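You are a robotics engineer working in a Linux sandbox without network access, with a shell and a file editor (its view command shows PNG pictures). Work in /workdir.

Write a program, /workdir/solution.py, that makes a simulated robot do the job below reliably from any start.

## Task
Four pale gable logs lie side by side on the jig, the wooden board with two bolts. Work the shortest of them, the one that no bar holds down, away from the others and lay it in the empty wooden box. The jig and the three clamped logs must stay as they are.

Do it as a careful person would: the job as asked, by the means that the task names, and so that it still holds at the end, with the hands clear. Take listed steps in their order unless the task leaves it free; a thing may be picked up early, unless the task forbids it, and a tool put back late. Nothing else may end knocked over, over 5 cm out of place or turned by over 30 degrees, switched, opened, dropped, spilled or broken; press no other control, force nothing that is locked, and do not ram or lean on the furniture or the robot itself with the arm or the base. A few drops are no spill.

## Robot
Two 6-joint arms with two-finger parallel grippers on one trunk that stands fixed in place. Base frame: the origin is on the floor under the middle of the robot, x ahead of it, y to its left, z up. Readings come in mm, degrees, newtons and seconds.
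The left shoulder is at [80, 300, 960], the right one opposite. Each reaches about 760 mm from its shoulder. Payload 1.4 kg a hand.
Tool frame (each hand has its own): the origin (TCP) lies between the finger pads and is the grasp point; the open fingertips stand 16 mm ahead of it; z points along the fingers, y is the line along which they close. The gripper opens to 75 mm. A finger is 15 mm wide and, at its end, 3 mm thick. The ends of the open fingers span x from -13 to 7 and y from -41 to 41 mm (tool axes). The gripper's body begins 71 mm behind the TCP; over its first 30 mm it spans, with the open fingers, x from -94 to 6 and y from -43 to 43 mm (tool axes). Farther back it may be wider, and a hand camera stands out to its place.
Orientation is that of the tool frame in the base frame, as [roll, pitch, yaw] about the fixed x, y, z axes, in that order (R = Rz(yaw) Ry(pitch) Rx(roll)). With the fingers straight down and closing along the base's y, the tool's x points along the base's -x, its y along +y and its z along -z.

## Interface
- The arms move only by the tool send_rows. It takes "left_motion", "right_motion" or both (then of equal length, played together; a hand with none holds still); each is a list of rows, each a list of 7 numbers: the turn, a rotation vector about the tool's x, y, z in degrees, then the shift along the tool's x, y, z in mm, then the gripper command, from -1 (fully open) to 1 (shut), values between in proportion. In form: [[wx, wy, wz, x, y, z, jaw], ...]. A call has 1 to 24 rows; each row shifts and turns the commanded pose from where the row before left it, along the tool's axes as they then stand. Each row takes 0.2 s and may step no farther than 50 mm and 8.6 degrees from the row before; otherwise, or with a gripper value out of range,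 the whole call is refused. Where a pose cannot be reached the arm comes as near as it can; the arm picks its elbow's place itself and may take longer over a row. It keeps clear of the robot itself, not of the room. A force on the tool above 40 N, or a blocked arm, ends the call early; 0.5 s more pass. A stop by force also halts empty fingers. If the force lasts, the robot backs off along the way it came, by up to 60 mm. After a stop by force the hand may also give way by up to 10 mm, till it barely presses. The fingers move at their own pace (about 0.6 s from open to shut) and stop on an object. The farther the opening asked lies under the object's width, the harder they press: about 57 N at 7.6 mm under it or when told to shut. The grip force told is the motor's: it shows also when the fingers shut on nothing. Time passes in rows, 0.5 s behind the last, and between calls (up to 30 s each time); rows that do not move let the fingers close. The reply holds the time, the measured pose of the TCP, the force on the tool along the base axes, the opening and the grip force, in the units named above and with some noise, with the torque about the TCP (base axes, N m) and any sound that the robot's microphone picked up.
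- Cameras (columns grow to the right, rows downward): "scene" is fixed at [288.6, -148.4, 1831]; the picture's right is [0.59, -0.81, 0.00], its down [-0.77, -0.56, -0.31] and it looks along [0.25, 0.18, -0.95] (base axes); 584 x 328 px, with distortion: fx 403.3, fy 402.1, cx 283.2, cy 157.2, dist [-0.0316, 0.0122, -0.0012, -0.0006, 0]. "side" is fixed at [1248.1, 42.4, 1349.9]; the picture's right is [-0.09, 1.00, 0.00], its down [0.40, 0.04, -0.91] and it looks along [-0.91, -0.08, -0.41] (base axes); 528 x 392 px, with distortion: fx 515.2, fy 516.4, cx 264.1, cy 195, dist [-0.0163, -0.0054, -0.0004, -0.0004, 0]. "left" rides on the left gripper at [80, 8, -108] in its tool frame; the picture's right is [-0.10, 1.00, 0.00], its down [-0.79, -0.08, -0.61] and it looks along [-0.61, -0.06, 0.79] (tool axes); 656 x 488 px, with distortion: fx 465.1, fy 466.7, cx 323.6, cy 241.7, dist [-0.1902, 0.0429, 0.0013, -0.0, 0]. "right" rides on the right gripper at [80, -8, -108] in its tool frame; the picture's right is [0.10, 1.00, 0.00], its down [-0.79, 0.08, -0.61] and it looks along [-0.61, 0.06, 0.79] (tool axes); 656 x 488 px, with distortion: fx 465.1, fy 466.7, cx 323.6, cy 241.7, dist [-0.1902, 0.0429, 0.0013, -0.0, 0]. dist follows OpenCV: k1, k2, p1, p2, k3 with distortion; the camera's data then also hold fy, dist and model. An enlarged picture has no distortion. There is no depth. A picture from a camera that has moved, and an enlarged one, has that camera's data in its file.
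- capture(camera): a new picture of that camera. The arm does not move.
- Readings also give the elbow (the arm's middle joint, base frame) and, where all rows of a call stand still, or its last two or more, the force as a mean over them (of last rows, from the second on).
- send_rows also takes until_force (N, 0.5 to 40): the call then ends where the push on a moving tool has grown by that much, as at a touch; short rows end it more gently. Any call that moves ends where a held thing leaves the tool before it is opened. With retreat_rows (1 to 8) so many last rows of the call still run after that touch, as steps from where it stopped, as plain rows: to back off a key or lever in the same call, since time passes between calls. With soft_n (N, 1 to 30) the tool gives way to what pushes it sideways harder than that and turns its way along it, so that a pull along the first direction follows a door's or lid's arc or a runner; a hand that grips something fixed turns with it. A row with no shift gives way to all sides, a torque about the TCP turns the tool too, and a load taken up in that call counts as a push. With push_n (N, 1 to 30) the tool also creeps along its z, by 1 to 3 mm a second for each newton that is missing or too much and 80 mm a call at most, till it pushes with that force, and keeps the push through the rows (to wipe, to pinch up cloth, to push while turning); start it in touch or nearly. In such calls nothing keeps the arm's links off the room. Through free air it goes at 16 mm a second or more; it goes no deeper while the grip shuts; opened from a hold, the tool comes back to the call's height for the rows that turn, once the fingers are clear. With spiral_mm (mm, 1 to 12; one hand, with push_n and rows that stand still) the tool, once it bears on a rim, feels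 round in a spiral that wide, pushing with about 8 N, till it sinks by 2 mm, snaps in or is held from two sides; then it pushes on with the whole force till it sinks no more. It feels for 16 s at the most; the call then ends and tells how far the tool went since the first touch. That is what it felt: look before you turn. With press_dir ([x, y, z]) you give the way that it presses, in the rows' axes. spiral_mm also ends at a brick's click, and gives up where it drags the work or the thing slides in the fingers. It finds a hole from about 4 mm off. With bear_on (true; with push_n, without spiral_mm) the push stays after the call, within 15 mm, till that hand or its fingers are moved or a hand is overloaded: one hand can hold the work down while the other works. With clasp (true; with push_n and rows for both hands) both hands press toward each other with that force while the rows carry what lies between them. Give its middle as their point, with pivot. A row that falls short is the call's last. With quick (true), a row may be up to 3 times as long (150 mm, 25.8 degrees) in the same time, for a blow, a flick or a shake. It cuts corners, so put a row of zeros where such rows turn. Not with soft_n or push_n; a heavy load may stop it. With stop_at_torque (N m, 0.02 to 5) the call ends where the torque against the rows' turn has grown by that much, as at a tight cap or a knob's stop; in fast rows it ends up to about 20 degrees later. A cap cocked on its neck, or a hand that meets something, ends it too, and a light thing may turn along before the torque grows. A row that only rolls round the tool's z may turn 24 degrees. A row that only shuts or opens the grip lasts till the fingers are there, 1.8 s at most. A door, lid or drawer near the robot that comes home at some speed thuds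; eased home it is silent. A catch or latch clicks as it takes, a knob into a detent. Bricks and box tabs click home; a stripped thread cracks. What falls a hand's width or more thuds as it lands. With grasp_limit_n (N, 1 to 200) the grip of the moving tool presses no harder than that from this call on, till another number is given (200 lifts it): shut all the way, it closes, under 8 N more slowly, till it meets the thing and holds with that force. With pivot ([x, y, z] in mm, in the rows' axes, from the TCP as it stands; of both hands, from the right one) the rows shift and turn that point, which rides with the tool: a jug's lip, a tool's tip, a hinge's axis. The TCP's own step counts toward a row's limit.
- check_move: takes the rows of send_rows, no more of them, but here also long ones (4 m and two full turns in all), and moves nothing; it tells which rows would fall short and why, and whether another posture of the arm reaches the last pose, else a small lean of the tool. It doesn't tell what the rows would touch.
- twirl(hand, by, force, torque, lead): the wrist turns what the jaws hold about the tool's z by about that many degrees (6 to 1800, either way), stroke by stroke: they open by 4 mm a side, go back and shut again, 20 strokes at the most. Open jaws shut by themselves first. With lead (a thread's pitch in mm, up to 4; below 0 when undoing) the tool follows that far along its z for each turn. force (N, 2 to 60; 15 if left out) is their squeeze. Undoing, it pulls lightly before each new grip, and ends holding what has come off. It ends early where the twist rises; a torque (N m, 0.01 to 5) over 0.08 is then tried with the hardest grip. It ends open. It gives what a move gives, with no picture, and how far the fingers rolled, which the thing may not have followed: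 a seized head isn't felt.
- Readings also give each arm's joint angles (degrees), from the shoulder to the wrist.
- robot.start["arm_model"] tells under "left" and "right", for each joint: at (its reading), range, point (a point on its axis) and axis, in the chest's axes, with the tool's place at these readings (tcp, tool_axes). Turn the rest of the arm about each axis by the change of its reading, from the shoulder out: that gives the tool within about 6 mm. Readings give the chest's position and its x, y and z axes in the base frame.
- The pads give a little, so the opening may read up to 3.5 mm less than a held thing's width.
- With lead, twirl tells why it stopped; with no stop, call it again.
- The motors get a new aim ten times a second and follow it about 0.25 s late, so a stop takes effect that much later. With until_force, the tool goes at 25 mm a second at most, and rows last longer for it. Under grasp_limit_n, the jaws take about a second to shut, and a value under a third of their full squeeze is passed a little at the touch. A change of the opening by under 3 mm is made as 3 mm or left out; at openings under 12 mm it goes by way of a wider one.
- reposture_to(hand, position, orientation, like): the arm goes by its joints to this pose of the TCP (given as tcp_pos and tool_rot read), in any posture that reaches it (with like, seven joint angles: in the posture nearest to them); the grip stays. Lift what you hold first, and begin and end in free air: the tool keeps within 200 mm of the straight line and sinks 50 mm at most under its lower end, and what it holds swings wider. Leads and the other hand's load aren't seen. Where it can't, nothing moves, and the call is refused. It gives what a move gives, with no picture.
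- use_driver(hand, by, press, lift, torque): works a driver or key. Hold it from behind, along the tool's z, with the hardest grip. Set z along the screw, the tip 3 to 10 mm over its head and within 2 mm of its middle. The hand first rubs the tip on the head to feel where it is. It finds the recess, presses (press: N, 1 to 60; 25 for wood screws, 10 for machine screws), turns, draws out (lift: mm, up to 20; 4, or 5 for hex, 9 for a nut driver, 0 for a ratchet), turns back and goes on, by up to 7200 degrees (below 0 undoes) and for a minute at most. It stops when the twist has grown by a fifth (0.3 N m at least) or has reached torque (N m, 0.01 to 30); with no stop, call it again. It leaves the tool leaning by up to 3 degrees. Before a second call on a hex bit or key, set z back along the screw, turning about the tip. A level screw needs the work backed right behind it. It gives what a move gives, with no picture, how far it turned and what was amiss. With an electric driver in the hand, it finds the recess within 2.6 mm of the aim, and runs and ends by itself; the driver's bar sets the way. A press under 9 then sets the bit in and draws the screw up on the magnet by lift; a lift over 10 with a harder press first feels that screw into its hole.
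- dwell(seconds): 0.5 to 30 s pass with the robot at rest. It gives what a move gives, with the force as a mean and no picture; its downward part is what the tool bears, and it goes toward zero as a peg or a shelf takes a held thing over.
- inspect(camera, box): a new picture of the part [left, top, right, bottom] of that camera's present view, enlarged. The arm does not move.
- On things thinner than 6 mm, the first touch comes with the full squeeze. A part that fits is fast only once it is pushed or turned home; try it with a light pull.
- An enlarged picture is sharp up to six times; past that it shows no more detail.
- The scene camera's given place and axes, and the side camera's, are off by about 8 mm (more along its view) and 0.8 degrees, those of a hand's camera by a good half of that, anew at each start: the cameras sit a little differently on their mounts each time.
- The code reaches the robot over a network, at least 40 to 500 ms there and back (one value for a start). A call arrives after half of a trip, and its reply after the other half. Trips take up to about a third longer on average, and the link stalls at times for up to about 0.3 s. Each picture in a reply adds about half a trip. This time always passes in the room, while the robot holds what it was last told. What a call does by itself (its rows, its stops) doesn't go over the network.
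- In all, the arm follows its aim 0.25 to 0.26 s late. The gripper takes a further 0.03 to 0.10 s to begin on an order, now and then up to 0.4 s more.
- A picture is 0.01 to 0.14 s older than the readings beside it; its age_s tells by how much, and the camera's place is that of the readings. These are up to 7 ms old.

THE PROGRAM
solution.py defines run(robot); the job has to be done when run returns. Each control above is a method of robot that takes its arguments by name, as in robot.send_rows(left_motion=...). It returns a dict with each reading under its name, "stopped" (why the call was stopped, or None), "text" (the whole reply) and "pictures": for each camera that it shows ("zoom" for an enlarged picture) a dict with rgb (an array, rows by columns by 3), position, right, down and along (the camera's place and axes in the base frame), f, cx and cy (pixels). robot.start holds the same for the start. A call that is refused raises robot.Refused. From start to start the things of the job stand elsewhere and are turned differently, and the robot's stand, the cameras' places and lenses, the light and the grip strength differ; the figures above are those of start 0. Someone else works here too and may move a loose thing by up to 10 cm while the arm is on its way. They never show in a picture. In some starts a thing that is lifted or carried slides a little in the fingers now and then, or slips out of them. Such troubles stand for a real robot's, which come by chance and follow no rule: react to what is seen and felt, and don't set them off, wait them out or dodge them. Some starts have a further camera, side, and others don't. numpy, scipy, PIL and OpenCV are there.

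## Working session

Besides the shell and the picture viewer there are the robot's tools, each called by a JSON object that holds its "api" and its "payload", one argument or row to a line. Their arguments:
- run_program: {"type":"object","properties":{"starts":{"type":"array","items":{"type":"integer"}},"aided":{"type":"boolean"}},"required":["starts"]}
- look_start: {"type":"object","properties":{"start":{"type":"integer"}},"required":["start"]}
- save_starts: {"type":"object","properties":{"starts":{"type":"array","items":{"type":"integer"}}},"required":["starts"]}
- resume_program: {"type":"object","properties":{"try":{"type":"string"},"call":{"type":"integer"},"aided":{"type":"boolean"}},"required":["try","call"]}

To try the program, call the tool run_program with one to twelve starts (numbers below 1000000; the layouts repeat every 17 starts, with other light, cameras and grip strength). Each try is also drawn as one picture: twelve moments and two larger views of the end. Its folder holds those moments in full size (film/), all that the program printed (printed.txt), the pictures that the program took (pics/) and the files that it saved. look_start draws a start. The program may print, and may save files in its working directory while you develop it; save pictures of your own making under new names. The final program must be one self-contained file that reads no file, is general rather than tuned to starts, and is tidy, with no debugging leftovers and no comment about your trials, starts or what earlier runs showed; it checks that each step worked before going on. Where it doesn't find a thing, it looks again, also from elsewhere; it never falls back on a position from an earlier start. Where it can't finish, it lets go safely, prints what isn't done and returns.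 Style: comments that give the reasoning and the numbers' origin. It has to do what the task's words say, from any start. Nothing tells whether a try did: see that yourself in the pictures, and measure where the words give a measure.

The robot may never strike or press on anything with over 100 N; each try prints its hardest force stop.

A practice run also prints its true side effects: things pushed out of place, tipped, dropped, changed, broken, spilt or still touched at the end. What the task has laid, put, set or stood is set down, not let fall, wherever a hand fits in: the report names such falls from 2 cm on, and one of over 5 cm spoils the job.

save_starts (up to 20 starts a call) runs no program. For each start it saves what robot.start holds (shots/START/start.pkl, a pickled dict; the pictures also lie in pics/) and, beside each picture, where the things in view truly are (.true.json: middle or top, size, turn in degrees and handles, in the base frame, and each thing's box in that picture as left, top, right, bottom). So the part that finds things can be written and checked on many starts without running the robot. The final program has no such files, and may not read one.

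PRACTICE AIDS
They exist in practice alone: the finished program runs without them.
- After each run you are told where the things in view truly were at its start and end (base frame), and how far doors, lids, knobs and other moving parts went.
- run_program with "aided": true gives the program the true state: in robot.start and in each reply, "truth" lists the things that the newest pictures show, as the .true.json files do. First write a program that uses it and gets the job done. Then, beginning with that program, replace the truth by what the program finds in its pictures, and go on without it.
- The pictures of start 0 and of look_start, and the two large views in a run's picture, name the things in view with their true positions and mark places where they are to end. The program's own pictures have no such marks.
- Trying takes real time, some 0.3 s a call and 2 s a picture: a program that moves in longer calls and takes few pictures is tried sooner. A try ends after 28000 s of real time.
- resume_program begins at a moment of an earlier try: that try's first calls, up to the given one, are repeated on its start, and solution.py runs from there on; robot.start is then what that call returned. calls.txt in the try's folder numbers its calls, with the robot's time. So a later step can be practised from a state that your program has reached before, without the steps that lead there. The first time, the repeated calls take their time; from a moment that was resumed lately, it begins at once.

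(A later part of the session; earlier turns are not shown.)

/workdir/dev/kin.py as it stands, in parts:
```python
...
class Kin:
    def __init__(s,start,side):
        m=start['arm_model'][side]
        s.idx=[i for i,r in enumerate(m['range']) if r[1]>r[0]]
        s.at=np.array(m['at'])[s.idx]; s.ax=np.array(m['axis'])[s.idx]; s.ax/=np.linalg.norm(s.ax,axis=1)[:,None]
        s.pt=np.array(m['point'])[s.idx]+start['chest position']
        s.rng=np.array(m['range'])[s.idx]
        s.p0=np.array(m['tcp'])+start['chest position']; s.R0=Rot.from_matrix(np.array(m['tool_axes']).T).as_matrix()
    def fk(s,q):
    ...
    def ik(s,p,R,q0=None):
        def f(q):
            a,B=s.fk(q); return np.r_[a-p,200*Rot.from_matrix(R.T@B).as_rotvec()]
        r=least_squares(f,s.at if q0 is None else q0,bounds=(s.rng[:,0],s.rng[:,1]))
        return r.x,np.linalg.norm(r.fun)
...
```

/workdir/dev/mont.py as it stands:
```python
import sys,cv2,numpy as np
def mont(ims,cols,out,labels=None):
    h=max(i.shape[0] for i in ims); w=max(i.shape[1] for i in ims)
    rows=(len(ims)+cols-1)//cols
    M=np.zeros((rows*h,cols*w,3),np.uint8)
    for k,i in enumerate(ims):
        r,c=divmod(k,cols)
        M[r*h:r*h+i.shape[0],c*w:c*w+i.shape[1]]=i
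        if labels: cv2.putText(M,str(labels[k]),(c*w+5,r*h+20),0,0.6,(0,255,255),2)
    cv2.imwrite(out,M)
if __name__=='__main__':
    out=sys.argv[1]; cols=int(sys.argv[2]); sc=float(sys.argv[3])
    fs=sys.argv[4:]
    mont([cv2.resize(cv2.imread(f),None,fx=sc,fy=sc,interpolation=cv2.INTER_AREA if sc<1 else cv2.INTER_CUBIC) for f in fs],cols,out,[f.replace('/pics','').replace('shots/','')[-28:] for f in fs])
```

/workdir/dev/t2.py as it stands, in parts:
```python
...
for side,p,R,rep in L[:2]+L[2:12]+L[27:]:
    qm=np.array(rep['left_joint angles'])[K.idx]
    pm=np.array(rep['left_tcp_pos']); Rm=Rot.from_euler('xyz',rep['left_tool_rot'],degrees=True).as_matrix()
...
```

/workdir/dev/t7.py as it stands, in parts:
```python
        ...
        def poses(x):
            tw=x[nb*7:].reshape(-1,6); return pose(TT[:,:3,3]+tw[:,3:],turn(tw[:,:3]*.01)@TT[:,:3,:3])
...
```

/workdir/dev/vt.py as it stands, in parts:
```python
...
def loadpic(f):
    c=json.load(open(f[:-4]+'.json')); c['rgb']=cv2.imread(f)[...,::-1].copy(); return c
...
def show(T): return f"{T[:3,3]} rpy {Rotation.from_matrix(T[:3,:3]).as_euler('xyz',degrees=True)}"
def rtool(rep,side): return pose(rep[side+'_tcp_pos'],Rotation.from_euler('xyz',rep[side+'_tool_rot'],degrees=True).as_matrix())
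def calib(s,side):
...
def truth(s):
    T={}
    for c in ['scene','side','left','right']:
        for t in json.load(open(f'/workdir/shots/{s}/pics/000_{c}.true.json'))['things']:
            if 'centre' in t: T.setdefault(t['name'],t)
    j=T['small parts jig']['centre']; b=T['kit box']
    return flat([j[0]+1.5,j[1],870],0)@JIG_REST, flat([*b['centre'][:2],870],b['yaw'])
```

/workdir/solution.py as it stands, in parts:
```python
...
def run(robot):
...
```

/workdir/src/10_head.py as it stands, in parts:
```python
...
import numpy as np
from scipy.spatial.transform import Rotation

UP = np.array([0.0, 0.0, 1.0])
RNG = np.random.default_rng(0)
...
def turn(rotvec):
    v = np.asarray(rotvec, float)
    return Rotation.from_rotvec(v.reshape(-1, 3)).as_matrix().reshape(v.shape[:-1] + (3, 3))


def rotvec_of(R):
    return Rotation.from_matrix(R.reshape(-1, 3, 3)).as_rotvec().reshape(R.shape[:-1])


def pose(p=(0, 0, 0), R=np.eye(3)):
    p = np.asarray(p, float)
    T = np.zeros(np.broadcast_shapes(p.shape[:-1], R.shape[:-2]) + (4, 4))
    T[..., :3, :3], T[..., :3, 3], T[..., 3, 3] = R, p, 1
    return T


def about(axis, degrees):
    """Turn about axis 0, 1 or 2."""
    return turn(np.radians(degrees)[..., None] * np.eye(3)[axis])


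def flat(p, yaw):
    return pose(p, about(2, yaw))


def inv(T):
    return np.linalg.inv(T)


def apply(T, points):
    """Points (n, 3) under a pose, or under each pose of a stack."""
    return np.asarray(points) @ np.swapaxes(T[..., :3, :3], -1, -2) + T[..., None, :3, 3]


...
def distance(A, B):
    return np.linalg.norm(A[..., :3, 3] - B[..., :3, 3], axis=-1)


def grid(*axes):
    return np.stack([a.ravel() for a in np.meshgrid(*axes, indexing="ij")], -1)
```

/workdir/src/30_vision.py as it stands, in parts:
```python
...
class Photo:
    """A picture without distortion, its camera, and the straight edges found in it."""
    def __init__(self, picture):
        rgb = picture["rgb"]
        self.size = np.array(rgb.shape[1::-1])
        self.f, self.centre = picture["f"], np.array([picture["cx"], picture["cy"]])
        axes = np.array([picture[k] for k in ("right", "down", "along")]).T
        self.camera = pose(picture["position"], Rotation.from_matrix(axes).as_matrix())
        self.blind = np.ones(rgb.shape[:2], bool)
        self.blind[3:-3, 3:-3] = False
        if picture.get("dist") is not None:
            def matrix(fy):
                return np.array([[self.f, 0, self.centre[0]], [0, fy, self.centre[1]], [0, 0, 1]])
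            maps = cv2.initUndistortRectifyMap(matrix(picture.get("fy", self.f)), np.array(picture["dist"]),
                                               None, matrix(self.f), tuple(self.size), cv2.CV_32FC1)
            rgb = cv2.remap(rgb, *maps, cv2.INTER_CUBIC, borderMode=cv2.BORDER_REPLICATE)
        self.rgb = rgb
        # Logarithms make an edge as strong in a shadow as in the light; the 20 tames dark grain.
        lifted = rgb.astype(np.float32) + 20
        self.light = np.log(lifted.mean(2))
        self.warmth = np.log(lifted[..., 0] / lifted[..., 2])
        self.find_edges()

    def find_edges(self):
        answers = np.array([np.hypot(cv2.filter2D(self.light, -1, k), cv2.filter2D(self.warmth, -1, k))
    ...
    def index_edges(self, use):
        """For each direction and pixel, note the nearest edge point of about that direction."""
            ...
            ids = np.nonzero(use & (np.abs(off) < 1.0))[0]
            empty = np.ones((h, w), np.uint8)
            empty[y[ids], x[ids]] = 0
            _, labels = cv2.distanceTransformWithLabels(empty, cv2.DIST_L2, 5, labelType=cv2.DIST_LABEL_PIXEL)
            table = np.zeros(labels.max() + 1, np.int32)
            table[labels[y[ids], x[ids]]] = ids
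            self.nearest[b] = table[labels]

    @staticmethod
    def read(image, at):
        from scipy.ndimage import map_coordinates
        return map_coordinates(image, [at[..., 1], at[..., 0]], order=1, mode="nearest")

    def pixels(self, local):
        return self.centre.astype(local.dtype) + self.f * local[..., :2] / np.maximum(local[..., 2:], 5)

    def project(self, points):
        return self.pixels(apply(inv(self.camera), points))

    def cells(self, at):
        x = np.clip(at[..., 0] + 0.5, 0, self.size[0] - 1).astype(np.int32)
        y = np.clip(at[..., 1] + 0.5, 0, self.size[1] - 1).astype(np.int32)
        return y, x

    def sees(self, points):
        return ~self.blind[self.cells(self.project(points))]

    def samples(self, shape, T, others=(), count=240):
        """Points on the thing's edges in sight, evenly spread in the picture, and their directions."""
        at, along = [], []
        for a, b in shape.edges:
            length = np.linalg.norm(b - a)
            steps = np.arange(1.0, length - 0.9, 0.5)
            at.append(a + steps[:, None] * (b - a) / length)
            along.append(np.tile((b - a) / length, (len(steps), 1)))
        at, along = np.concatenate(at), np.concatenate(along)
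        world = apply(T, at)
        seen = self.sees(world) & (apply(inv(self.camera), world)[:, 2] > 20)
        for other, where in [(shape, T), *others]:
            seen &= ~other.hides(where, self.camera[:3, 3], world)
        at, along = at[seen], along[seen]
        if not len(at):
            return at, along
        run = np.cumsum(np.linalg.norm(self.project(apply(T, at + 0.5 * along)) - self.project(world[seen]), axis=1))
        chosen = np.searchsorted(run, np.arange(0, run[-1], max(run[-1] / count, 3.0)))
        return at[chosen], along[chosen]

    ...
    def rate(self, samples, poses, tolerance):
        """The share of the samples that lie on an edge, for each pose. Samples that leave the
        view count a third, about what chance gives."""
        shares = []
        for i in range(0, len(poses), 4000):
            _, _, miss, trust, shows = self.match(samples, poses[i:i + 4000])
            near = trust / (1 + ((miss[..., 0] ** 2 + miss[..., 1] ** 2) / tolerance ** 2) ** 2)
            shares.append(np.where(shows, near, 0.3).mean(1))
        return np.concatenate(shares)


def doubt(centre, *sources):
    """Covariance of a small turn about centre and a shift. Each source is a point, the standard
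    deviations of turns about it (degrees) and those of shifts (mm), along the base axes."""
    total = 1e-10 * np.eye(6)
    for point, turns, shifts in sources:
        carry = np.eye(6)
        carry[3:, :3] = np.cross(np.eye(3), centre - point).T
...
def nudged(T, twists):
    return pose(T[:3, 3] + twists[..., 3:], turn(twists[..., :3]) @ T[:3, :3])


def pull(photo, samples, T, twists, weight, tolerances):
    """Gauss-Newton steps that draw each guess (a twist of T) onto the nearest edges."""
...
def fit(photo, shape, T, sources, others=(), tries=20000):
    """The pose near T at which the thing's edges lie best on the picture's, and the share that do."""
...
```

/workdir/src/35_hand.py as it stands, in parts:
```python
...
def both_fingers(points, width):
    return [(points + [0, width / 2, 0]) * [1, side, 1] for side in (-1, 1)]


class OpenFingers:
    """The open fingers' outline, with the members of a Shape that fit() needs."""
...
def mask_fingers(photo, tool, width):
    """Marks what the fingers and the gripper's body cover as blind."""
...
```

```bash
cd /workdir && python dev/mont.py dev/m1.png 3 1.1 runs/005_start{1,4,5,10,13,15}/pics/003_scene.png && python dev/mont.py dev/m2.png 3 0.8 runs/005_start{1,10}/pics/{004_zoom,023_left,027_left}.png; cat runs/005_start1/pics/004_zoom.json; cat runs/005_start1/calls.txt | head -40; cat dev/t7.py
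```

```text
{"position": [477.1, -40.7, 1854.7], "right": [0.7535, 0.6575, 0.0], "down": [0.6539, -0.7493, -0.1046], "along": [-0.0688, 0.0788, -0.9945], "f": 980.8, "cx": 8.3, "cy": 204.8, "age_s": 0.044}1 1.6 s send_rows
2 3.0 s send_rows
3 3.1 s capture
4 3.2 s inspect
5 3.3 s inspect
6 3.5 s inspect
7 5.3 s send_rows
8 5.4 s capture
9 7.1 s send_rows
10 7.1 s capture
11 8.8 s send_rows
12 8.8 s capture
13 10.7 s send_rows
14 10.8 s capture
15 12.4 s send_rows
16 12.5 s capture
17 14.1 s send_rows
18 14.2 s capture
19 15.8 s send_rows
20 17.6 s send_rows
21 17.7 s capture
22 19.1 s send_rows
23 20.0 s send_rows
24 20.1 s capture
25 22.6 s send_rows
exec(open('dev/vt.py').read())
from scipy.optimize import least_squares
from scipy.sparse import lil_matrix
def par(blocks): return np.array([[*T[:3,3],yaw_of(T),*sz] for T,sz in blocks])
def mk(B): return [block(*b) for b in B]
def bundle(views,B0,sig,extra,occl=None):
    B=B0.copy(); nb=len(B)
    signs=grid([-1,1],[-1,1],[-1,1]); pairs=np.array([(a,b) for a,b in itertools.combinations(signs,2) if np.sum(a!=b)==1],float)
    Ts=[v[1] for v in views]
    for it in range(4):
        S=Shape(occl or (mk(B)+extra),mk(B)); obs=[]
        for vi,(ph,_,src) in enumerate(views):
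            if it==0: Ts[vi],sc=fit(ph,S,Ts[vi],src)
            T=Ts[vi]
            for ei,(a,b) in enumerate(S.edges):
                Lp=np.linalg.norm(np.diff(np.clip(ph.project(apply(T,[a,b])),-100,800),axis=0)); n=int(max(1,min(Lp/7,40)))
                t=(np.arange(n)+.5)/n; at=a+t[:,None]*(b-a)
                loc,ang,miss,tr,sh=ph.match((at,np.tile((b-a)/np.linalg.norm(b-a),(n,1))),T[None]); here=ph.pixels(loc[0])
                ok=sh[0]&~S.hides(T,ph.camera[:3,3],apply(T,at))&(np.linalg.norm(miss[0],axis=1)<[5,4,3,2.5][it])&(loc[0,:,2]>20)&(tr[0]>.5)
                for j in np.nonzero(ok)[0]:
                    u=pairs[ei%12][0]*(1-t[j])+pairs[ei%12][1]*t[j]
                    obs.append([vi,ei//12,*u,*(here[j]+miss[0,j]),np.cos(ang[0,j]),np.sin(ang[0,j]),ph.f,*ph.centre])
        O=np.array(obs); vi=O[:,0].astype(int); bi=O[:,1].astype(int); Ci=np.array([inv(v[0].camera) for v in views]); TT=np.array(Ts)
        def poses(x):
            tw=x[nb*7:].reshape(-1,6); return pose(TT[:,:3,3]+tw[:,3:],turn(tw[:,:3]*.01)@TT[:,:3,:3])
        def res(x):
            B=x[:nb*7].reshape(nb,7); Tb=flat(B[:,:3],B[:,3])
            Q=np.einsum('nij,nj->ni',Tb[bi,:3,:3],O[:,2:5]*B[bi,4:]/2)+B[bi,:3]
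            M=(Ci@poses(x))[vi]; l=np.einsum('nij,nj->ni',M[:,:3,:3],Q)+M[:,:3,3]
            e=((O[:,10:12]+O[:,9:10]*l[:,:2]/l[:,2:]-O[:,5:7])*O[:,7:9]).sum(1)
            return np.r_[e/(1+e*e)**.25/3,((B-B0)/sig).ravel(),x[nb*7:]*.02]
        r=least_squares(res,np.r_[B.ravel(),np.zeros(6*len(views))],max_nfev=5)
        B=r.x[:nb*7].reshape(nb,7); Ts=list(poses(r.x))
    print(len(O),np.std(r.fun[:len(O)])*3); print(B)
    return B,Ts,S
views=[]; bviews=[]
for s in (1,4,5,10,13,15):
    J,Bx=truth(s); cal=calib(s,'left'); d=f'runs/005_start{s}/pics/'
    z=sorted(glob.glob(d+'*zoom.png'))
    for f,V,T in ((z[0],views,J),(z[1],views,J),(z[2],bviews,Bx)):
        ph=Photo(loadpic(f)); V.append((ph,T,[(ph.camera[:3,3],.8,8)]))
    for f in sorted(glob.glob(d+'*left.png'))[-2:]:
        ph,tool=handphoto(f,cal,0); views.append((ph,J,[(tool[:3,3],3,5)]))
    for v in views+bviews:
        v[0].nearest=v[0].nearest.astype(np.uint16); v[0].light=v[0].warmth=None
B0=par(JIG_BLOCKS+[(LOG_HOME,LOG_SIZE)]); sig=np.tile([.7,.7,.5,.4,.5,.4,.4],(len(B0),1)); sig[0]=[2,2,2,.3,1,1,3]; sig[4,4]=3
B,Ts,S=bundle(views,B0,sig,JIG_BOLTS)
for (ph,J,src),T in zip(views,Ts):
    if ph.camera[2,3]<1500: print(((T@LOG_HOME)-(J@LOG_HOME))[:3,3],np.degrees(rotvec_of(T[:3,:3]@J[:3,:3].T)),round(ph.rate(ph.samples(S,T),T[None],2)[0],2))
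mont([draw(views[i][0],[(S,Ts[i])]) for i in (12,13,14,15,18,19)],3,'dev/m1.png')
B,Ts,S=bundle(bviews,par([block(0,0,30,0,240,140,60),block(0,0,32.5,0,222,122,55)]),np.array([[.1,.1,.1,.1,.3,.3,.3],[.1,.1,2,.1,2,2,2]]),[],[(inv(T),2*h[0]) for T,h in zip(BOX.into,BOX.half)])
```

View /workdir/dev/m1.png

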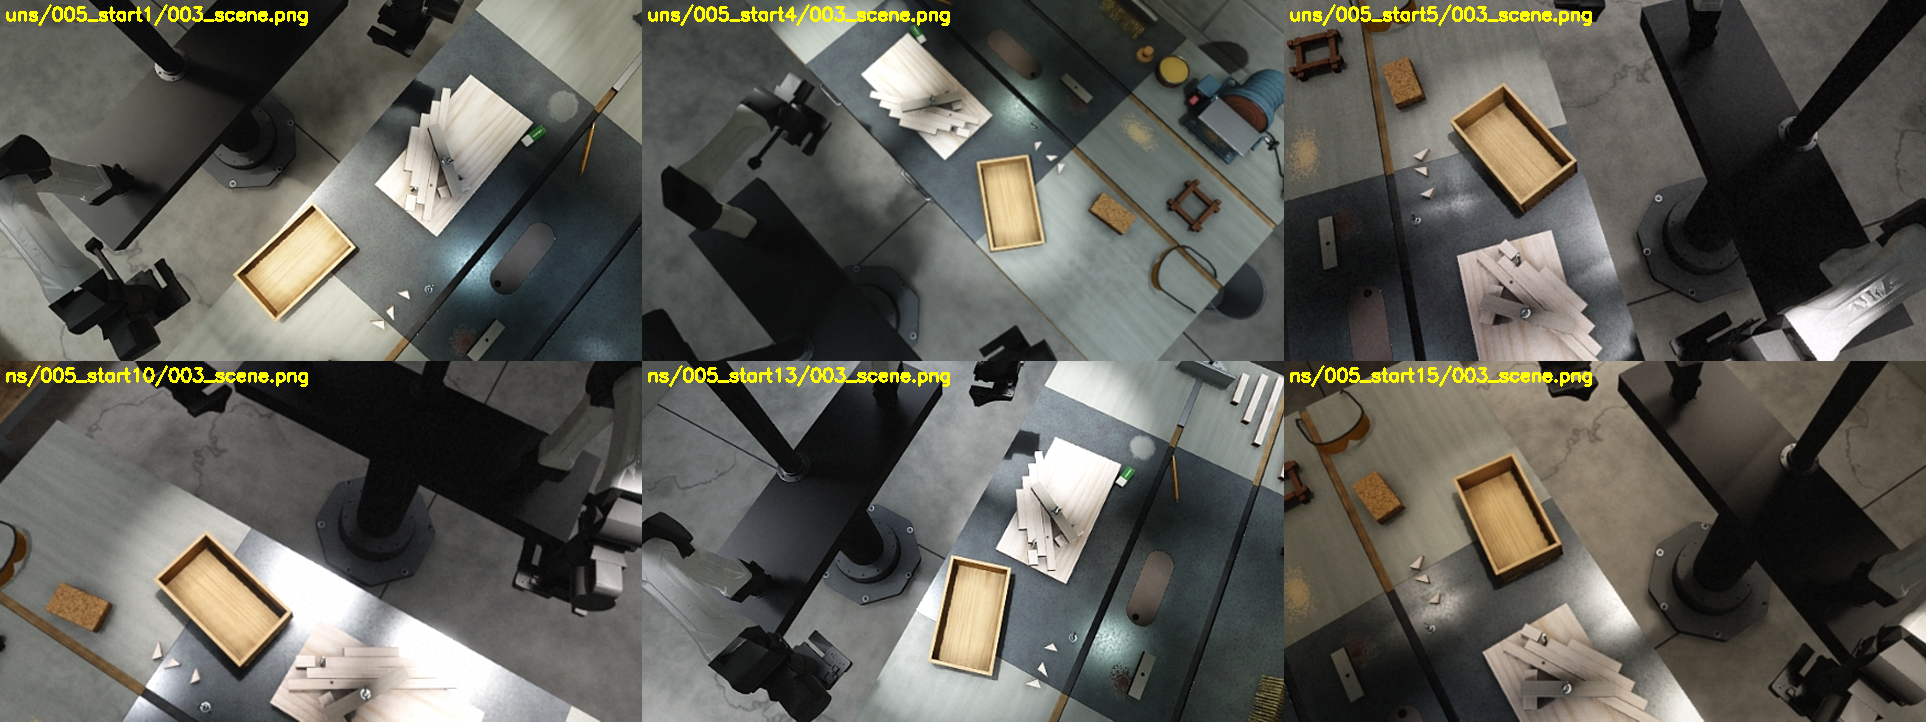

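View /workdir/dev/m2.png

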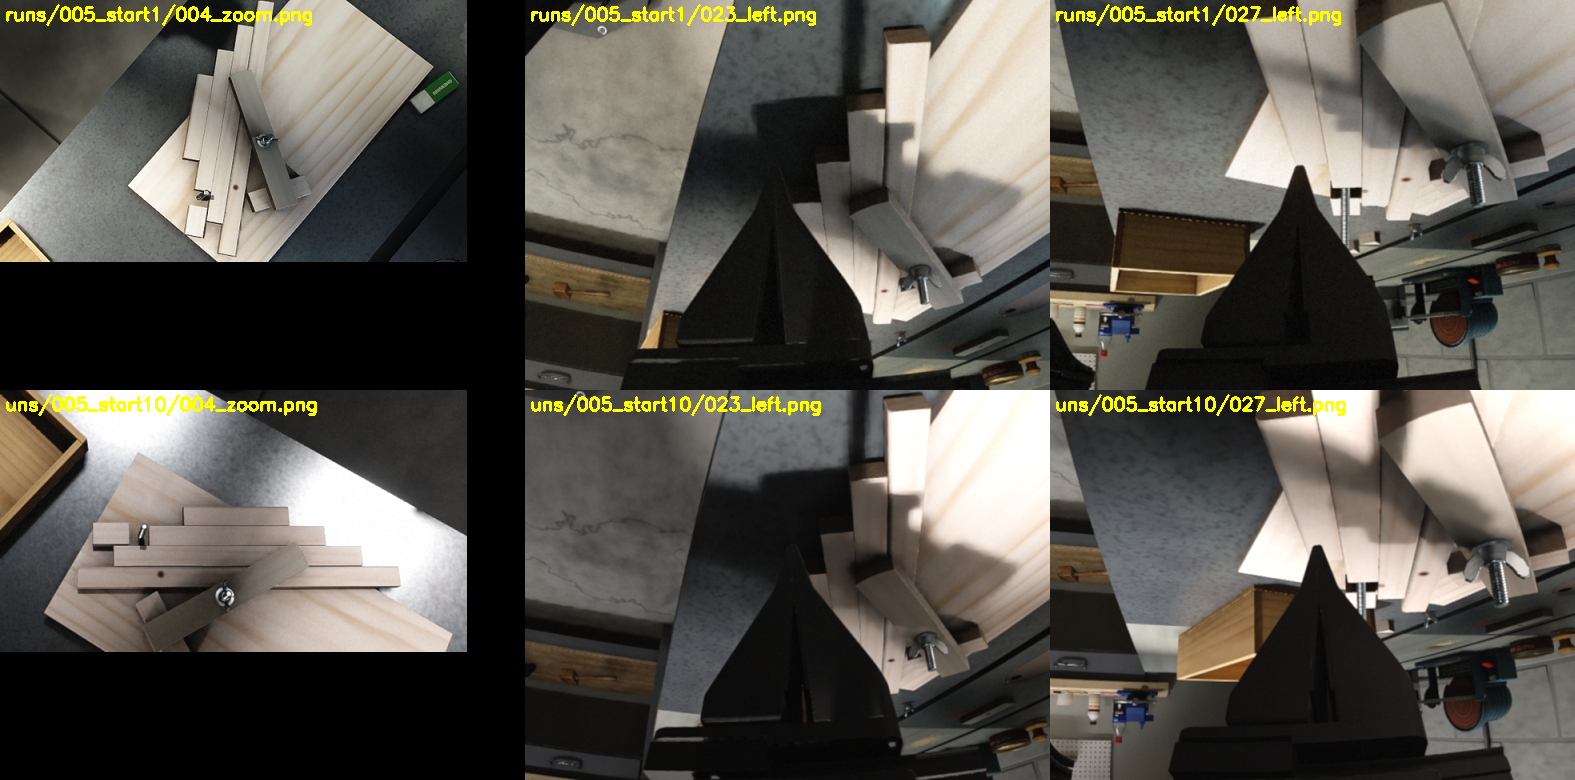

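```bash
cd /workdir && cat > src/20_things.py <<'E'
# --------------------------------------------------------------------------- the things
CORNERS = grid([-1, 1], [-1, 1], [-1, 1])
EDGES = np.array([(a, b) for a, b in itertools.combinations(CORNERS, 2) if np.sum(a != b) == 1])


def along_edges(edges, step):
    """Points a step apart on the edges, and the direction of the edge at each."""
    at, along = [], []
    for a, b in edges:
        length = np.linalg.norm(b - a)
        steps = np.arange(1.0, length - 0.9, step)
        at.append(a + steps[:, None] * (b - a) / length)
        along.append(np.tile((b - a) / length, (len(steps), 1)))
    return np.concatenate(at), np.concatenate(along)


class Shape:
    """A thing made of blocks (pose, size). Its edges are those of the blocks in outline."""

    def __init__(self, blocks, outline=None):
        self.into = inv(np.array([T for T, _ in blocks]))
        self.half = np.array([size for _, size in blocks], float)[:, None] / 2
        edges = np.array([apply(T, EDGES * size / 2) for T, size in outline or blocks])
        self.edges = edges.reshape(-1, 2, 3)
        # The upper edges show from any camera above, so one set of them serves a whole search.
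        at, along = along_edges(edges[:, (EDGES[..., 2] > 0).all(1)].reshape(-1, 2, 3), 1.0)
        shows = np.nonzero(~self.hides(np.eye(4), 1000 * UP, at))[0]
        chosen = shows[np.linspace(0, len(shows) - 1, 48).astype(int)]
        self.top = at[chosen], along[chosen]

    def gap(self, T, points):
        """Distance of the points from the thing standing at T; negative inside it."""
        least = np.inf
        for into, half in zip(self.into @ inv(T), self.half):
            d = np.abs(apply(into, points.reshape(-1, 3)) - 0).T - half.T
            least = np.minimum(least, np.sqrt((np.maximum(d, 0) ** 2).sum(0)) + np.minimum(d.max(0), 0))
        return least.reshape(points.shape[:-1])

    def cast(self, T, starts, ends, shrink=0.0):
        """At what part of its length each ray first meets the thing (slab test on each block)."""
        into = self.into @ inv(T)
        start = apply(into, starts)
        ray = apply(into, ends) - start + 1e-9
        a, b = (shrink - self.half - start) / ray, (self.half - shrink - start) / ray
        enter, leave = np.minimum(a, b).max(-1), np.maximum(a, b).min(-1)
        return np.where((enter < leave) & (leave > 0), enter, np.inf).min(0)

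    def hides(self, T, eye, points):
        """Which points lie behind the thing. Shrunk a little, a block leaves its own edges in sight."""
        return self.cast(T, [eye], points, 0.3) < 1


def block(x, y, z, yaw, *size):
    return flat([x, y, z], yaw), np.array(size, float)


def on_edge(size):
    return size[[0, 2, 1]]


# The sizes below (mm) are those of the parts themselves, measured by fitting blocks to enlarged
# pictures of them. Where the parts stand is found anew each time.
BENCH_Z = 870.0

# The loose log, along its x: on its broad side, and on its narrow side as a fall may leave it.
LOGS = [Shape([block(0, 0, 0, 0, 106.7, 18.8, 14)]), Shape([block(0, 0, 0, 0, 106.7, 14, 18.8)])]

# The jig, from the middle of the board's top; x runs across the board, away from the loose log.
JIG_PARTS = [
    block(-65.7, -49.2, 7, -59.8, 177, 19.3, 14),   # the three clamped logs
    block(-48.8, -39.4, 7, -59.8, 248, 19.4, 14),
    block(-32.0, -29.4, 7, -59.8, 318, 19.5, 14),
    block(-7.7, -32.7, 20.2, -32.7, 171, 27, 12.2),  # hold-down bar
    block(49.5, -69.4, 7, -120.3, 70, 24, 14),       # heel blocks
    block(-3.6, -159.2, 7, -60, 36, 21, 14),
]
JIG_BOLTS = [block(-5, -35, 38, 0, 20, 26, 32), block(-16.7, -134, 27, 0, 6, 6, 54)]
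# Of the board only the upper edges show clearly, so its outline has no thickness.
JIG = Shape([block(0.7, 0, -4.5, -0.3, 185, 356, 9)] + JIG_PARTS + JIG_BOLTS,
            [block(0.7, 0, 0, -0.3, 185, 356, 0)] + JIG_PARTS)
JIG_REST = pose([0, 0, 16.4], about(1, -4.5))  # a runner under its far half tilts the board
LOG_IN_ROW = flat([-82.2, -58.8, 7], -59.8)    # the shortest log, flush beside the clamped ones

# The box, from the middle of its underside: walls of 7, a floor of 5.
BOX_INSIDE = np.array([225.5, 126.0])
BOX = Shape([block(0, 0, 2.5, 0, 240, 140, 5)]
            + [block(s * 116.4, 0, 30, 0, 7.2, 140, 60) for s in (-1, 1)]
            + [block(0, s * 66.5, 30, 0, 240, 7, 60) for s in (-1, 1)],
            [block(0, 0, 30, 0, 240, 140, 60), block(0, 0, 32.5, 0, *BOX_INSIDE, 55)])
E
python - <<'E'
import re
p='/workdir/src/20_things.py'; s=open(p).read()
s=s.replace('''def on_edge(size):
    return size[[0, 2, 1]]


''','').replace("np.abs(apply(into, points.reshape(-1, 3)) - 0).T","np.abs(apply(into, points.reshape(-1, 3))).T")
s=s.replace('''        edges = np.array([apply(T, EDGES * size / 2) for T, size in outline or blocks])
        self.edges = edges.reshape(-1, 2, 3)
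        # The upper edges show from any camera above, so one set of them serves a whole search.
        at, along = along_edges(edges[:, (EDGES[..., 2] > 0).all(1)].reshape(-1, 2, 3), 1.0)
''','''        upper = EDGES[(EDGES[..., 2] > 0).all(1)]
        self.edges = np.concatenate([apply(T, (EDGES if size[2] else upper) * size / 2)
                                     for T, size in outline or blocks])
        # The upper edges show from any camera above, so one set of them serves a whole search.
        at, along = along_edges(np.concatenate([apply(T, upper * size / 2) for T, size in outline or blocks]), 1)
''')
open(p,'w').write(s)
p='/workdir/src/30_vision.py'; s=open(p).read()
s=s.replace('''        at, along = [], []
        for a, b in shape.edges:
            length = np.linalg.norm(b - a)
            steps = np.arange(1.0, length - 0.9, 0.5)
            at.append(a + steps[:, None] * (b - a) / length)
            along.append(np.tile((b - a) / length, (len(steps), 1)))
        at, along = np.concatenate(at), np.concatenate(along)
''','''        at, along = along_edges(shape.edges, 0.5)
''').replace('''        from scipy.ndimage import map_coordinates
''','')
s=s.rstrip('\n')+'''


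def search(photo, samples, poses, tolerance, count):
    """The best few of many level poses, each drawn onto the edges within its plane; best first."""
    shares = photo.rate(samples, poses, tolerance)
    found = []
    for _ in range(4 * count):
        T = poses[shares.argmax()]
        shares[(distance(poses, T) < 20) & (poses[:, :3, 0] @ T[:3, 0] > 0.95)] = -1
        weight = np.linalg.inv(doubt(T[:3, 3], (T[:3, 3], [0.5, 0.5, 4], [8, 8, 6])))
        T = nudged(T, pull(photo, samples, T, np.zeros((1, 6)), weight, tolerance * np.array([1, 1, 0.6, 0.6, 0.4])))
        found.append((photo.rate(samples, T, 0.5 * tolerance)[0], T[0]))
    return sorted(found, key=lambda f: -f[0])[:count]


'''
open(p,'w').write(s)
p='/workdir/src/10_head.py'; s=open(p).read()
s=s.replace("from scipy.spatial","from scipy.ndimage import map_coordinates\nfrom scipy.spatial")
open(p,'w').write(s)
E
cat > dev/t8.py <<'E'
exec(open('dev/vt.py').read())
files=[(s,f'runs/005_start{s}/pics/003_scene.png') for s in (1,4,5,10,13,15)]+[(s,f'shots/{s}/pics/000_scene.png') for s in range(17)]
for s,f in files:
    J,B=truth(s); t0=time.time(); ph=Photo(loadpic(f)); out=[]
    for sh,rest,T,span in ((JIG,JIG_REST,J,360),(BOX,np.eye(4),B,180)):
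        g=grid(np.arange(400,850,11.),np.arange(-500,500,11.),np.arange(0,span,6.))
        P=flat(np.c_[g[:,:2],np.full(len(g),870.)],g[:,2])@rest
        r=search(ph,sh.top,P,4,6)
        ok=[distance(F,T)<45 and abs(F[:3,0]@T[:3,0])>.98 for _,F in r]
        out.append(f"{ok[0]} {r[0][0]:.2f} d{(r[0][1]-T)[:3,3]} false {max([a for (a,_),o in zip(r,ok) if not o],default=0):.2f}")
    print(s,*out,round(time.time()-t0,1),flush=True)
E
python dev/t8.py
```

```text
1 True 0.43 d[15.7 13.9  1.5] false 0.35 True 0.66 d[21.5 15.9  0. ] false 0.41 2.1
4 True 0.43 d[-4.3 12.8  0.6] false 0.30 True 0.70 d[-5.9  5.2  0.2] false 0.41 2.0
5 True 0.42 d[  4.9 -15.1   0.4] false 0.31 True 0.54 d[  3.6 -12.3  -0.1] false 0.00 1.9
10 False 0.34 d[-85.4 171.9   0.6] false 0.34 True 0.53 d[10.8 11.7 -0.6] false 0.32 1.8
13 True 0.48 d[ -7.8 -18.7  -1. ] false 0.33 True 0.60 d[ -6.  -17.2  -0.6] false 0.36 1.9
15 True 0.42 d[-13.8  -8.2   0.4] false 0.32 True 0.54 d[-12.8  -7.9  -0.1] false 0.31 1.9
0 True 0.50 d[0.3 6.2 1.5] false 0.31 True 0.53 d[-7.2  9.4  0.5] false 0.47 2.2
1 False 0.35 d[ 155.6 -482.9    0. ] false 0.35 True 0.66 d[21.5 15.9  0. ] false 0.41 2.2
2 True 0.40 d[-1.2  2.8  0.4] false 0.34 True 0.67 d[ 1.6 -1.7 -0.6] false 0.44 2.3
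3 True 0.40 d[10.2  6.   0.1] false 0.33 True 0.55 d[ 3.6 14.9  0.4] false 0.40 2.3
4 True 0.40 d[-4.2 12.8  0.7] false 0.29 True 0.70 d[-5.8  5.2  0.2] false 0.41 2.0
5 True 0.38 d[  4.7 -15.1   0.4] false 0.32 True 0.51 d[ 2.8 -4.9  1.2] false 0.00 1.9
6 True 0.44 d[-2.5  0.4 -0.3] false 0.25 True 0.48 d[-3.9  8.4 -0.2] false 0.44 1.9
7 True 0.47 d[-2.9 -7.4  1.5] false 0.26 True 0.59 d[-6.1  0.3  0.3] false 0.50 1.8
8 True 0.51 d[18.6 -2.5  1.7] false 0.33 True 0.67 d[ 9.1 -4.9  0.8] false 0.43 1.8
9 True 0.38 d[ 4.6 10.7  0.4] false 0.32 True 0.54 d[11.5 19.2  0.2] false 0.39 1.8
10 True 0.34 d[ 4.4 -0.3  0. ] false 0.33 True 0.54 d[10.8 11.7 -0.6] false 0.32 1.9
11 True 0.38 d[11.  15.   0.4] false 0.29 True 0.78 d[ 8.5 19.6  1.9] false 0.00 2.0
12 True 0.40 d[ 3.7 -2.4  0. ] false 0.32 True 0.50 d[-1.3  3.5  0.3] false 0.42 1.8
13 True 0.46 d[ -7.7 -18.6  -1. ] false 0.33 True 0.59 d[ -6.  -17.2  -0.6] false 0.39 1.9
14 True 0.41 d[6.  9.8 0. ] false 0.33 True 0.54 d[10.1 13.3 -0.4] false 0.39 1.9
15 True 0.43 d[-13.8  -8.    0.4] false 0.33 True 0.50 d[-13.   -8.2   0.3] false 0.32 1.8
16 True 0.43 d[-11.9   4.   -0.3] false 0.34 True 0.63 d[2.2 2.3 0.1] false 0.35 1.8
```

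```bash
cd /workdir && python - <<'E'
p='/workdir/src/20_things.py'; s=open(p).read()
s=s.replace('''        self.top = at[chosen], along[chosen]
''','''        self.top = at[chosen], along[chosen]
        # Points well inside the first block, and points just beside it, for comparing colours.
        T, size = (outline or blocks)[0]
        self.inside = apply(T, grid([-0.3, 0, 0.3], [-0.22, 0.22], [0.5]) * size)
        self.beside = apply(T, np.delete(grid([-1, 0, 1], [-1, 0, 1], [0]), 4, 0) * (size / 2 + 14))
''')
open(p,'w').write(s)
p='/workdir/src/30_vision.py'; s=open(p).read()
s=s.replace('''        self.find_edges()

''','''        self.wood = cv2.GaussianBlur(self.light + 1.5 * self.warmth, (0, 0), 1)  # pale or warm
        self.find_edges()

''',1)
s=s.replace('''        return np.concatenate(shares)

''','''        return np.concatenate(shares)

    def stands_out(self, shape, poses):
        """0 to 1: how much more like wood the thing's middle looks than what lies around it."""
        inside, beside = (self.wood[self.cells(self.project(apply(poses, points)))]
                          for points in (shape.inside, shape.beside))
        return np.tanh(np.maximum(np.sort(inside)[..., 1] - beside.mean(-1), 0))

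''')
i=s.index('def search(')
s=s[:i]+'''def search(photo, shape, poses, tolerance, count):
    """The likeliest few of many poses, each drawn onto the edges within its plane; best first."""
    def merit(T, tolerance):
        return photo.rate(shape.top, T, tolerance) + 0.3 * photo.stands_out(shape, T)

    poses = poses[photo.sees(poses[:, :3, 3])]
    if not len(poses):
        return []
    merits, found = merit(poses, tolerance), []
    for _ in range(4 * count):
        T = poses[merits.argmax()]
        merits[(distance(poses, T) < 20) & (poses[:, :3, 0] @ T[:3, 0] > 0.95)] = -1
        weight = np.linalg.inv(doubt(T[:3, 3], (T[:3, 3], [0.5, 0.5, 4], [8, 8, 6])))
        twist = pull(photo, shape.top, T, np.zeros((1, 6)), weight, tolerance * np.array([1, 1, 0.6, 0.6, 0.4]))
        found.append(nudged(T, twist[0]))
    found = np.array(found)
    found = found[np.argsort(-merit(found, 0.5 * tolerance))]
    return [T for i, T in enumerate(found) if not any(alike(T, other) for other in found[:i])][:count]


def alike(A, B):
    return distance(A, B) < 8 and A[:3, 0] @ B[:3, 0] > 0.99


'''
open(p,'w').write(s)
p='/workdir/dev/t8.py'; s=open(p).read()
s=s.replace("r=search(ph,sh.top,P,4,6)","r=[(ph.rate(sh.top,F[None],2)[0]+.3*ph.stands_out(sh,F),F) for F in search(ph,sh,P,4,6)]")
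open(p,'w').write(s)
E
python dev/t8.py
```

```text
1 True 0.63 d[15.7 13.9  1.5] false 0.41 True 0.79 d[21.5 15.9  0. ] false 0.52 2.3
4 True 0.63 d[-4.3 12.8  0.6] false 0.40 True 0.91 d[-5.9  5.2  0.2] false 0.60 2.5
5 True 0.53 d[  4.9 -15.1   0.4] false 0.45 True 0.75 d[  3.6 -12.3  -0.1] false 0.00 1.9
10 False 0.42 d[ 140.2 -453.    -0.1] false 0.42 True 0.66 d[12.1  4.5 -1. ] false 0.45 2.1
13 True 0.66 d[ -7.5 -23.4   0. ] false 0.49 True 0.81 d[ -4.9 -17.2  -0.9] false 0.54 2.0
15 True 0.45 d[-13.8  -8.2   0.4] false 0.38 True 0.76 d[-12.8  -7.9  -0.1] false 0.52 1.8
0 True 0.73 d[0.3 6.2 1.5] false 0.40 True 0.78 d[-2.3 10.1 -0.5] false 0.57 2.5
1 True 0.60 d[15.9 13.8  1.4] false 0.40 True 0.79 d[21.5 15.9  0. ] false 0.54 2.1
2 True 0.53 d[-4.5  2.6  1.6] false 0.42 True 0.88 d[ 1.6 -1.7 -0.6] false 0.51 2.1
3 True 0.57 d[10.2  6.   0.1] false 0.41 True 0.77 d[ 3.6 14.9  0.4] false 0.00 2.4
4 True 0.62 d[-4.2 12.8  0.7] false 0.41 True 0.91 d[-5.8  5.2  0.2] false 0.60 2.4
5 True 0.52 d[  4.7 -15.1   0.4] false 0.45 True 0.78 d[  3.4 -12.7   0.4] false 0.00 1.9
6 True 0.65 d[-2.5  0.4 -0.3] false 0.45 True 0.66 d[-3.9  8.4 -0.2] false 0.53 2.3
7 True 0.54 d[ 0.9 -7.8 -0.5] false 0.41 True 0.85 d[-0.1  0.1  0. ] false 0.64 2.3
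8 True 0.74 d[18.6 -2.5  1.7] false 0.41 True 0.88 d[ 9.1 -4.9  0.8] false 0.53 2.2
9 False 0.48 d[0.2 1.6 0.1] false 0.48 True 0.73 d[11.5 19.2  0.2] false 0.47 1.6
10 False 0.42 d[-71.  106.    0.1] false 0.42 True 0.69 d[10.2  4.9 -1.6] false 0.46 1.9
11 True 0.53 d[10.  19.9 -0. ] false 0.44 True 0.98 d[ 8.5 19.6  1.9] false 0.00 2.1
12 True 0.56 d[ 3.7 -2.4  0. ] false 0.43 True 0.72 d[-1.3  3.5  0.3] false 0.49 2.1
13 True 0.69 d[ -7.7 -18.6  -1. ] false 0.47 True 0.82 d[ -6.  -17.2  -0.6] false 0.54 1.8
14 True 0.57 d[6.  9.8 0. ] false 0.43 True 0.73 d[10.1 13.3 -0.4] false 0.50 1.7
15 False 0.45 d[-4.1  2.8 -0. ] false 0.45 True 0.73 d[-13.   -8.2   0.3] false 0.00 1.7
16 True 0.66 d[-11.9   4.   -0.3] false 0.39 True 0.80 d[2.2 2.3 0.1] false 0.59 1.9
```

```bash
cd /workdir && python - <<'E'
p='/workdir/src/10_head.py'; s=open(p).read()
s=s.replace('''def grid(*axes):''','''def between(A, B, step, degrees):
    """Poses on the straight way from A (left out) to B, at most a step and so many degrees apart."""
    w = rotvec_of(B[:3, :3] @ A[:3, :3].T)
    count = int(max(distance(A, B) / step, np.degrees(np.linalg.norm(w)) / degrees)) + 1
    part = np.arange(1, count + 1)[:, None] / count
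    return pose(A[:3, 3] + part * (B - A)[:3, 3], turn(part * w) @ A[:3, :3])


def pointing(heading, lean):
    """Tool axes with the fingers down, leaning toward the heading and closing across it."""
    return about(2, heading) @ about(1, 180 - np.asarray(lean))


def grid(*axes):''')
open(p,'w').write(s)

p='/workdir/src/20_things.py'; s=open(p).read()
i=s.index('    def gap('); j=s.index('    def cast(')
s=s[:i]+'''    def gap(self, T, points, sideways=False):
        """Distance of the points from the thing standing at T; negative inside it.
        Sideways, a block whose top lies lower than the point does not count."""
        least = np.inf
        for into, half in zip(self.into @ inv(T), self.half):
            local = into[:3, :3] @ points.reshape(-1, 3).T + into[:3, 3:]
            d = np.abs(local) - half.T
            d = np.sqrt((np.maximum(d, 0) ** 2).sum(0)) + np.minimum(d.max(0), 0)
            least = np.minimum(least, np.where(sideways & (local[2] > half[0, 2]), np.inf, d))
        return least.reshape(points.shape[:-1])

'''+s[j:]
s=s.replace('''        self.half = np.array([size for _, size in blocks], float)[:, None] / 2
''','''        self.half = np.array([size for _, size in blocks], float)[:, None] / 2
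        self.size = blocks[0][1]
''')
open(p,'w').write(s)

p='/workdir/src/30_vision.py'; s=open(p).read()
s=s.replace('''    @staticmethod
    def read(''','''    def disregard(self, things):
        """Drops the edges that these things account for, so that they can't pass for another's."""
        cover = np.zeros(self.blind.shape, np.uint8)
        for shape, T in things:
            at, _ = self.samples(shape, T, [t for t in things if t[0] is not shape], 10000, 1.0)
            cover[self.cells(self.project(apply(T, at)))] = 1
        cover = cv2.dilate(cover, cv2.getStructuringElement(cv2.MORPH_ELLIPSE, (5, 5))) > 0
        self.index_edges(~cover[self.cells(self.edge_at)])
        self.blind |= cover

    @staticmethod
    def read(''')
s=s.replace("def samples(self, shape, T, others=(), count=240):","def samples(self, shape, T, others=(), count=240, apart=3.0):").replace("max(run[-1] / count, 3.0)","max(run[-1] / count, apart)")
open(p,'w').write(s)
E
cat >> src/35_hand.py <<'E'
def fingertips(width):
    """The ends of the fingers, 4 mm up from the tips, where they pass beside a log."""
    return np.concatenate(both_fingers(grid([-8, 6], [0, 4.5], [11.0]), width))


def hand_points(width):
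    """Points on the rest of the hand (tool axes): the fingers, which widen toward their roots,
    the body as the data sheet gives it, and the camera, a 24 mm cube on a stalk."""
    finger = [[x, y, z] for z, y, far in ((-8, 6, -25), (-22, 10, -37), (-34, 14, -48), (-46, 19, -60), (-58, 28, -70))
              for x in (far, 8)]
    middle = [[8, 0, z] for z in (-22, -34, -46)]
    body = grid([-98, -45, 10], [-45, -22, 0, 22, 45], [-60, -80, -100])
    camera = grid([74, 98], [-20, 0, 20], [-126, -102])
    stalk = np.linspace([10, 0, -118], [62, 0, -112], 4)
    return np.concatenate([*both_fingers(np.array(finger), width), middle, body, camera, stalk])


E
cat > src/40_arm.py <<'E'
# --------------------------------------------------------------------------- an arm
class Setback(Exception):
    """A step did not go as it should; the job takes stock and plans anew."""


# Friction holds a joint until its aim is about a degree away (shoulder) or less (the others),
# which makes up to 7 mm at the tool. Aims lead by a little less than that, so as not to overshoot.
SLACK = np.array([0.2, 0.75, 0.45, 0.25, 0.25, 0.25])
ELBOW_LEAST = 26.0  # the elbow is straight at a reading of 14, and sags badly near there
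FULL_OPENING = 75.0


class Arm:
    """Moves one arm between poses in the room, and knows how far its readings are off."""

    def __init__(self, robot, side):
        self.robot, self.side = robot, side
        model = robot.start["arm_model"][side]
        chest = pose(robot.start["chest position"], np.array(robot.start["chest axes"]).T)
        ranges = np.array(model["range"], float)
        self.real = ranges[:, 1] > ranges[:, 0]  # the list holds a joint that this arm lacks
        self.low, self.high = (ranges[self.real] + [3, -3]).T
        self.low[2] = ELBOW_LEAST
        self.at = np.array(model["at"])[self.real]
        axes = np.array(model["axis"])[self.real] @ chest[:3, :3].T
        self.axes = axes / np.linalg.norm(axes, axis=1, keepdims=True)
        self.points = apply(chest, np.array(model["point"])[self.real])
        self.tool_at = chest @ pose(model["tcp"], Rotation.from_matrix(np.array(model["tool_axes"]).T).as_matrix())
        self.error = np.eye(4)  # true minus read position, and the turn from read to true axes
        self.slack = np.zeros(6)
        self.jaw = -1.0
        self.given_mount = self.true_mount = None
        self.note(robot.start)

    def note(self, reply):
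        self.joints = np.array(reply[self.side + "_joint angles"])[self.real]
        axes = Rotation.from_euler("xyz", reply[self.side + "_tool_rot"], degrees=True).as_matrix()
        self.reading = pose(reply[self.side + "_tcp_pos"], axes)
        self.width = reply[self.side + "_width"]

    @property
    def tool(self):
        """Where the tool is in the room, as well as that is known."""
        return pose(self.reading[:3, 3] + self.error[:3, 3], self.error[:3, :3] @ self.reading[:3, :3])

    @tool.setter
    def tool(self, T):
        self.error = pose(T[:3, 3] - self.reading[:3, 3], T[:3, :3] @ self.reading[:3, :3].T)

    def as_read(self, T):
        return pose(T[..., :3, 3] - self.error[:3, 3], self.error[:3, :3].T @ T[..., :3, :3])

    def forward(self, joints):
        """The tool's pose at these joint angles, and its Jacobian (turn above shift, per radian)."""
        T, axes, points = pose(np.zeros(joints.shape[:-1] + (3,))), [], []
        for axis, point, angle in zip(self.axes, self.points, np.radians(joints - self.at).T):
            axes.append(T[..., :3, :3] @ axis)
            points.append(T[..., :3, :3] @ point + T[..., :3, 3])
            R = turn(angle[..., None] * axis)
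            T = T @ pose(point - R @ point, R)
        T = T @ self.tool_at
        return T, np.stack([np.concatenate([a, np.cross(a, T[..., :3, 3] - p)], -1) for a, p in zip(axes, points)], -1)

    def solve(self, T, joints):
        """Joint angles within the limits that come nearest to T, and by how much they miss it
        (mm plus degrees). Where it is out of reach, the axes give way rather than the position."""
        weights = np.array([25, 25, 25, 1, 1, 1.0])
        for _ in range(9):
            now, J = self.forward(joints)
            miss = np.concatenate([rotvec_of(T[..., :3, :3] @ np.swapaxes(now[..., :3, :3], -1, -2)),
                                   T[..., :3, 3] - now[..., :3, 3]], -1)
            J = np.swapaxes(J, -1, -2) * weights
            urge = (J @ (weights * miss)[..., None])[..., 0]
            for _ in range(2):  # a joint that is driven against its limit drops out
                step = np.linalg.solve(J @ np.swapaxes(J, -1, -2) + 10 * np.eye(6), urge[..., None])[..., 0]
                free = ~(((joints <= self.low) & (step < 0)) | ((joints >= self.high) & (step > 0)))
                J, urge = J * free[..., None], urge * free
            step /= np.maximum(np.abs(step).max(-1, keepdims=True) / 0.6, 1)
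            joints = np.clip(joints + np.degrees(step), self.low, self.high)
        return joints, np.linalg.norm(miss[..., 3:], axis=-1) + np.degrees(np.linalg.norm(miss[..., :3], axis=-1))

    def spare(self, poses):
        """Degrees left to the nearest joint limit at each pose; negative where it is out of reach."""
        joints, miss = self.solve(poses, np.tile(self.at, (len(poses), 1)))
        return np.minimum(joints - self.low, self.high - joints).min(-1) - miss

    def send(self, steps, **options):
        """Sends steps (poses, each in the tool's axes before it) as rows."""
        rows = [[*map(float, np.degrees(rotvec_of(S[:3, :3]))), *map(float, S[:3, 3]), self.jaw] for S in steps]
        for i in range(0, len(rows), 24):
            reply = self.robot.send_rows(**{self.side + "_motion": rows[i:i + 24]}, **options)
            self.note(reply)
            if reply["stopped"]:
                raise Setback(f"the {self.side} arm was stopped: {reply['stopped']}")

    def move(self, *targets, step=30.0):
        """Straight from target to target, a step per row (0.2 s), leading each joint by its slack."""
        joints, slack, here = self.joints, self.slack, self.reading
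        aims = [self.forward(joints + slack)[0]]
        for target in map(self.as_read, targets):
            for T in between(here, target, step, 5.0):
                new, _ = self.solve(T, joints)
                slack = np.where(np.abs(new - joints) > 0.08, np.sign(new - joints) * SLACK, slack)
                joints = new
                aims.extend(between(aims[-1], self.forward(joints + slack)[0], 48.0, 8.0))  # a row's limits
            here = target
        try:
            self.send(inv(aims[:-1]) @ np.array(aims[1:]))
        finally:
            self.slack = np.clip(joints + slack - self.joints, -SLACK, SLACK)

    def settle(self, target, tolerance=1.5, step=10.0):
        """Moves until the readings agree with the target; returns the distance that is left."""
        for _ in range(4):
            if distance(self.tool, target) < tolerance:
                break
            self.move(target, step=step)
        return distance(self.tool, target)

    def open_to(self, width):
        """Sets the opening (0 shuts). The row lasts until the fingers are there."""
        self.jaw = float(1 - 2 * width / FULL_OPENING)
        self.send([np.eye(4)] * 2)

    def calibrate(self):
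        """The camera sits some millimetres off its given place. The open fingers show how far."""
        photo = Photo(self.robot.capture(camera=self.side)["pictures"][self.side])
        photo.camera = self.given_mount = self.true_mount = inv(self.reading) @ photo.camera
        F, share = fit(photo, OpenFingers(self.width), np.eye(4), [(photo.camera[:3, 3], 0.45, 5.0)], tries=4000)
        if share > 0.4:
            self.true_mount = inv(F) @ self.given_mount
        return share > 0.4

    def photo(self):
        photo = Photo(self.robot.capture(camera=self.side)["pictures"][self.side])
        self.reading = photo.camera @ inv(self.given_mount)
        photo.camera = self.tool @ self.true_mount
        mask_fingers(photo, self.tool, self.width)
        return photo


E
cat > dev/t9.py <<'E'
exec(open('dev/vt.py').read())
import kin
class R: pass
r=R(); r.start=pickle.load(open('shots/0/start.pkl','rb'))
A=Arm(r,'left'); K=kin.Kin(r.start,'left')
print(show(A.forward(A.joints)[0]),show(A.reading))
g=grid(np.arange(450,700,25.),np.arange(-150,250,40.),[890,960],np.arange(-100,100,20.),[10,20,30,38])
P=pose(g[:,:3],pointing(g[:,3],g[:,4])); t=time.time(); sp=A.spare(P); print(len(P),time.time()-t,(sp>0).mean())
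bad=0
for i in RNG.choice(len(P),150):
    q,e=K.ik(P[i,:3,3],P[i,:3,:3]); m=min((q-A.low).min(),(A.high-q).min()) if e<.5 else -9
    if max(m,0)-max(sp[i],0)>1 or max(m,0)-max(sp[i],0)<-1: bad+=1; print(g[i],q,m,sp[i])
print(bad)
E
python dev/t9.py
```

```text
[397.7 302.8 885.4] rpy [ 179.7    0.3 -179.9] [397.5 302.8 885.1] rpy [179.7   0.2 180. ]
8000 0.22957825660705566 0.25575
0
```

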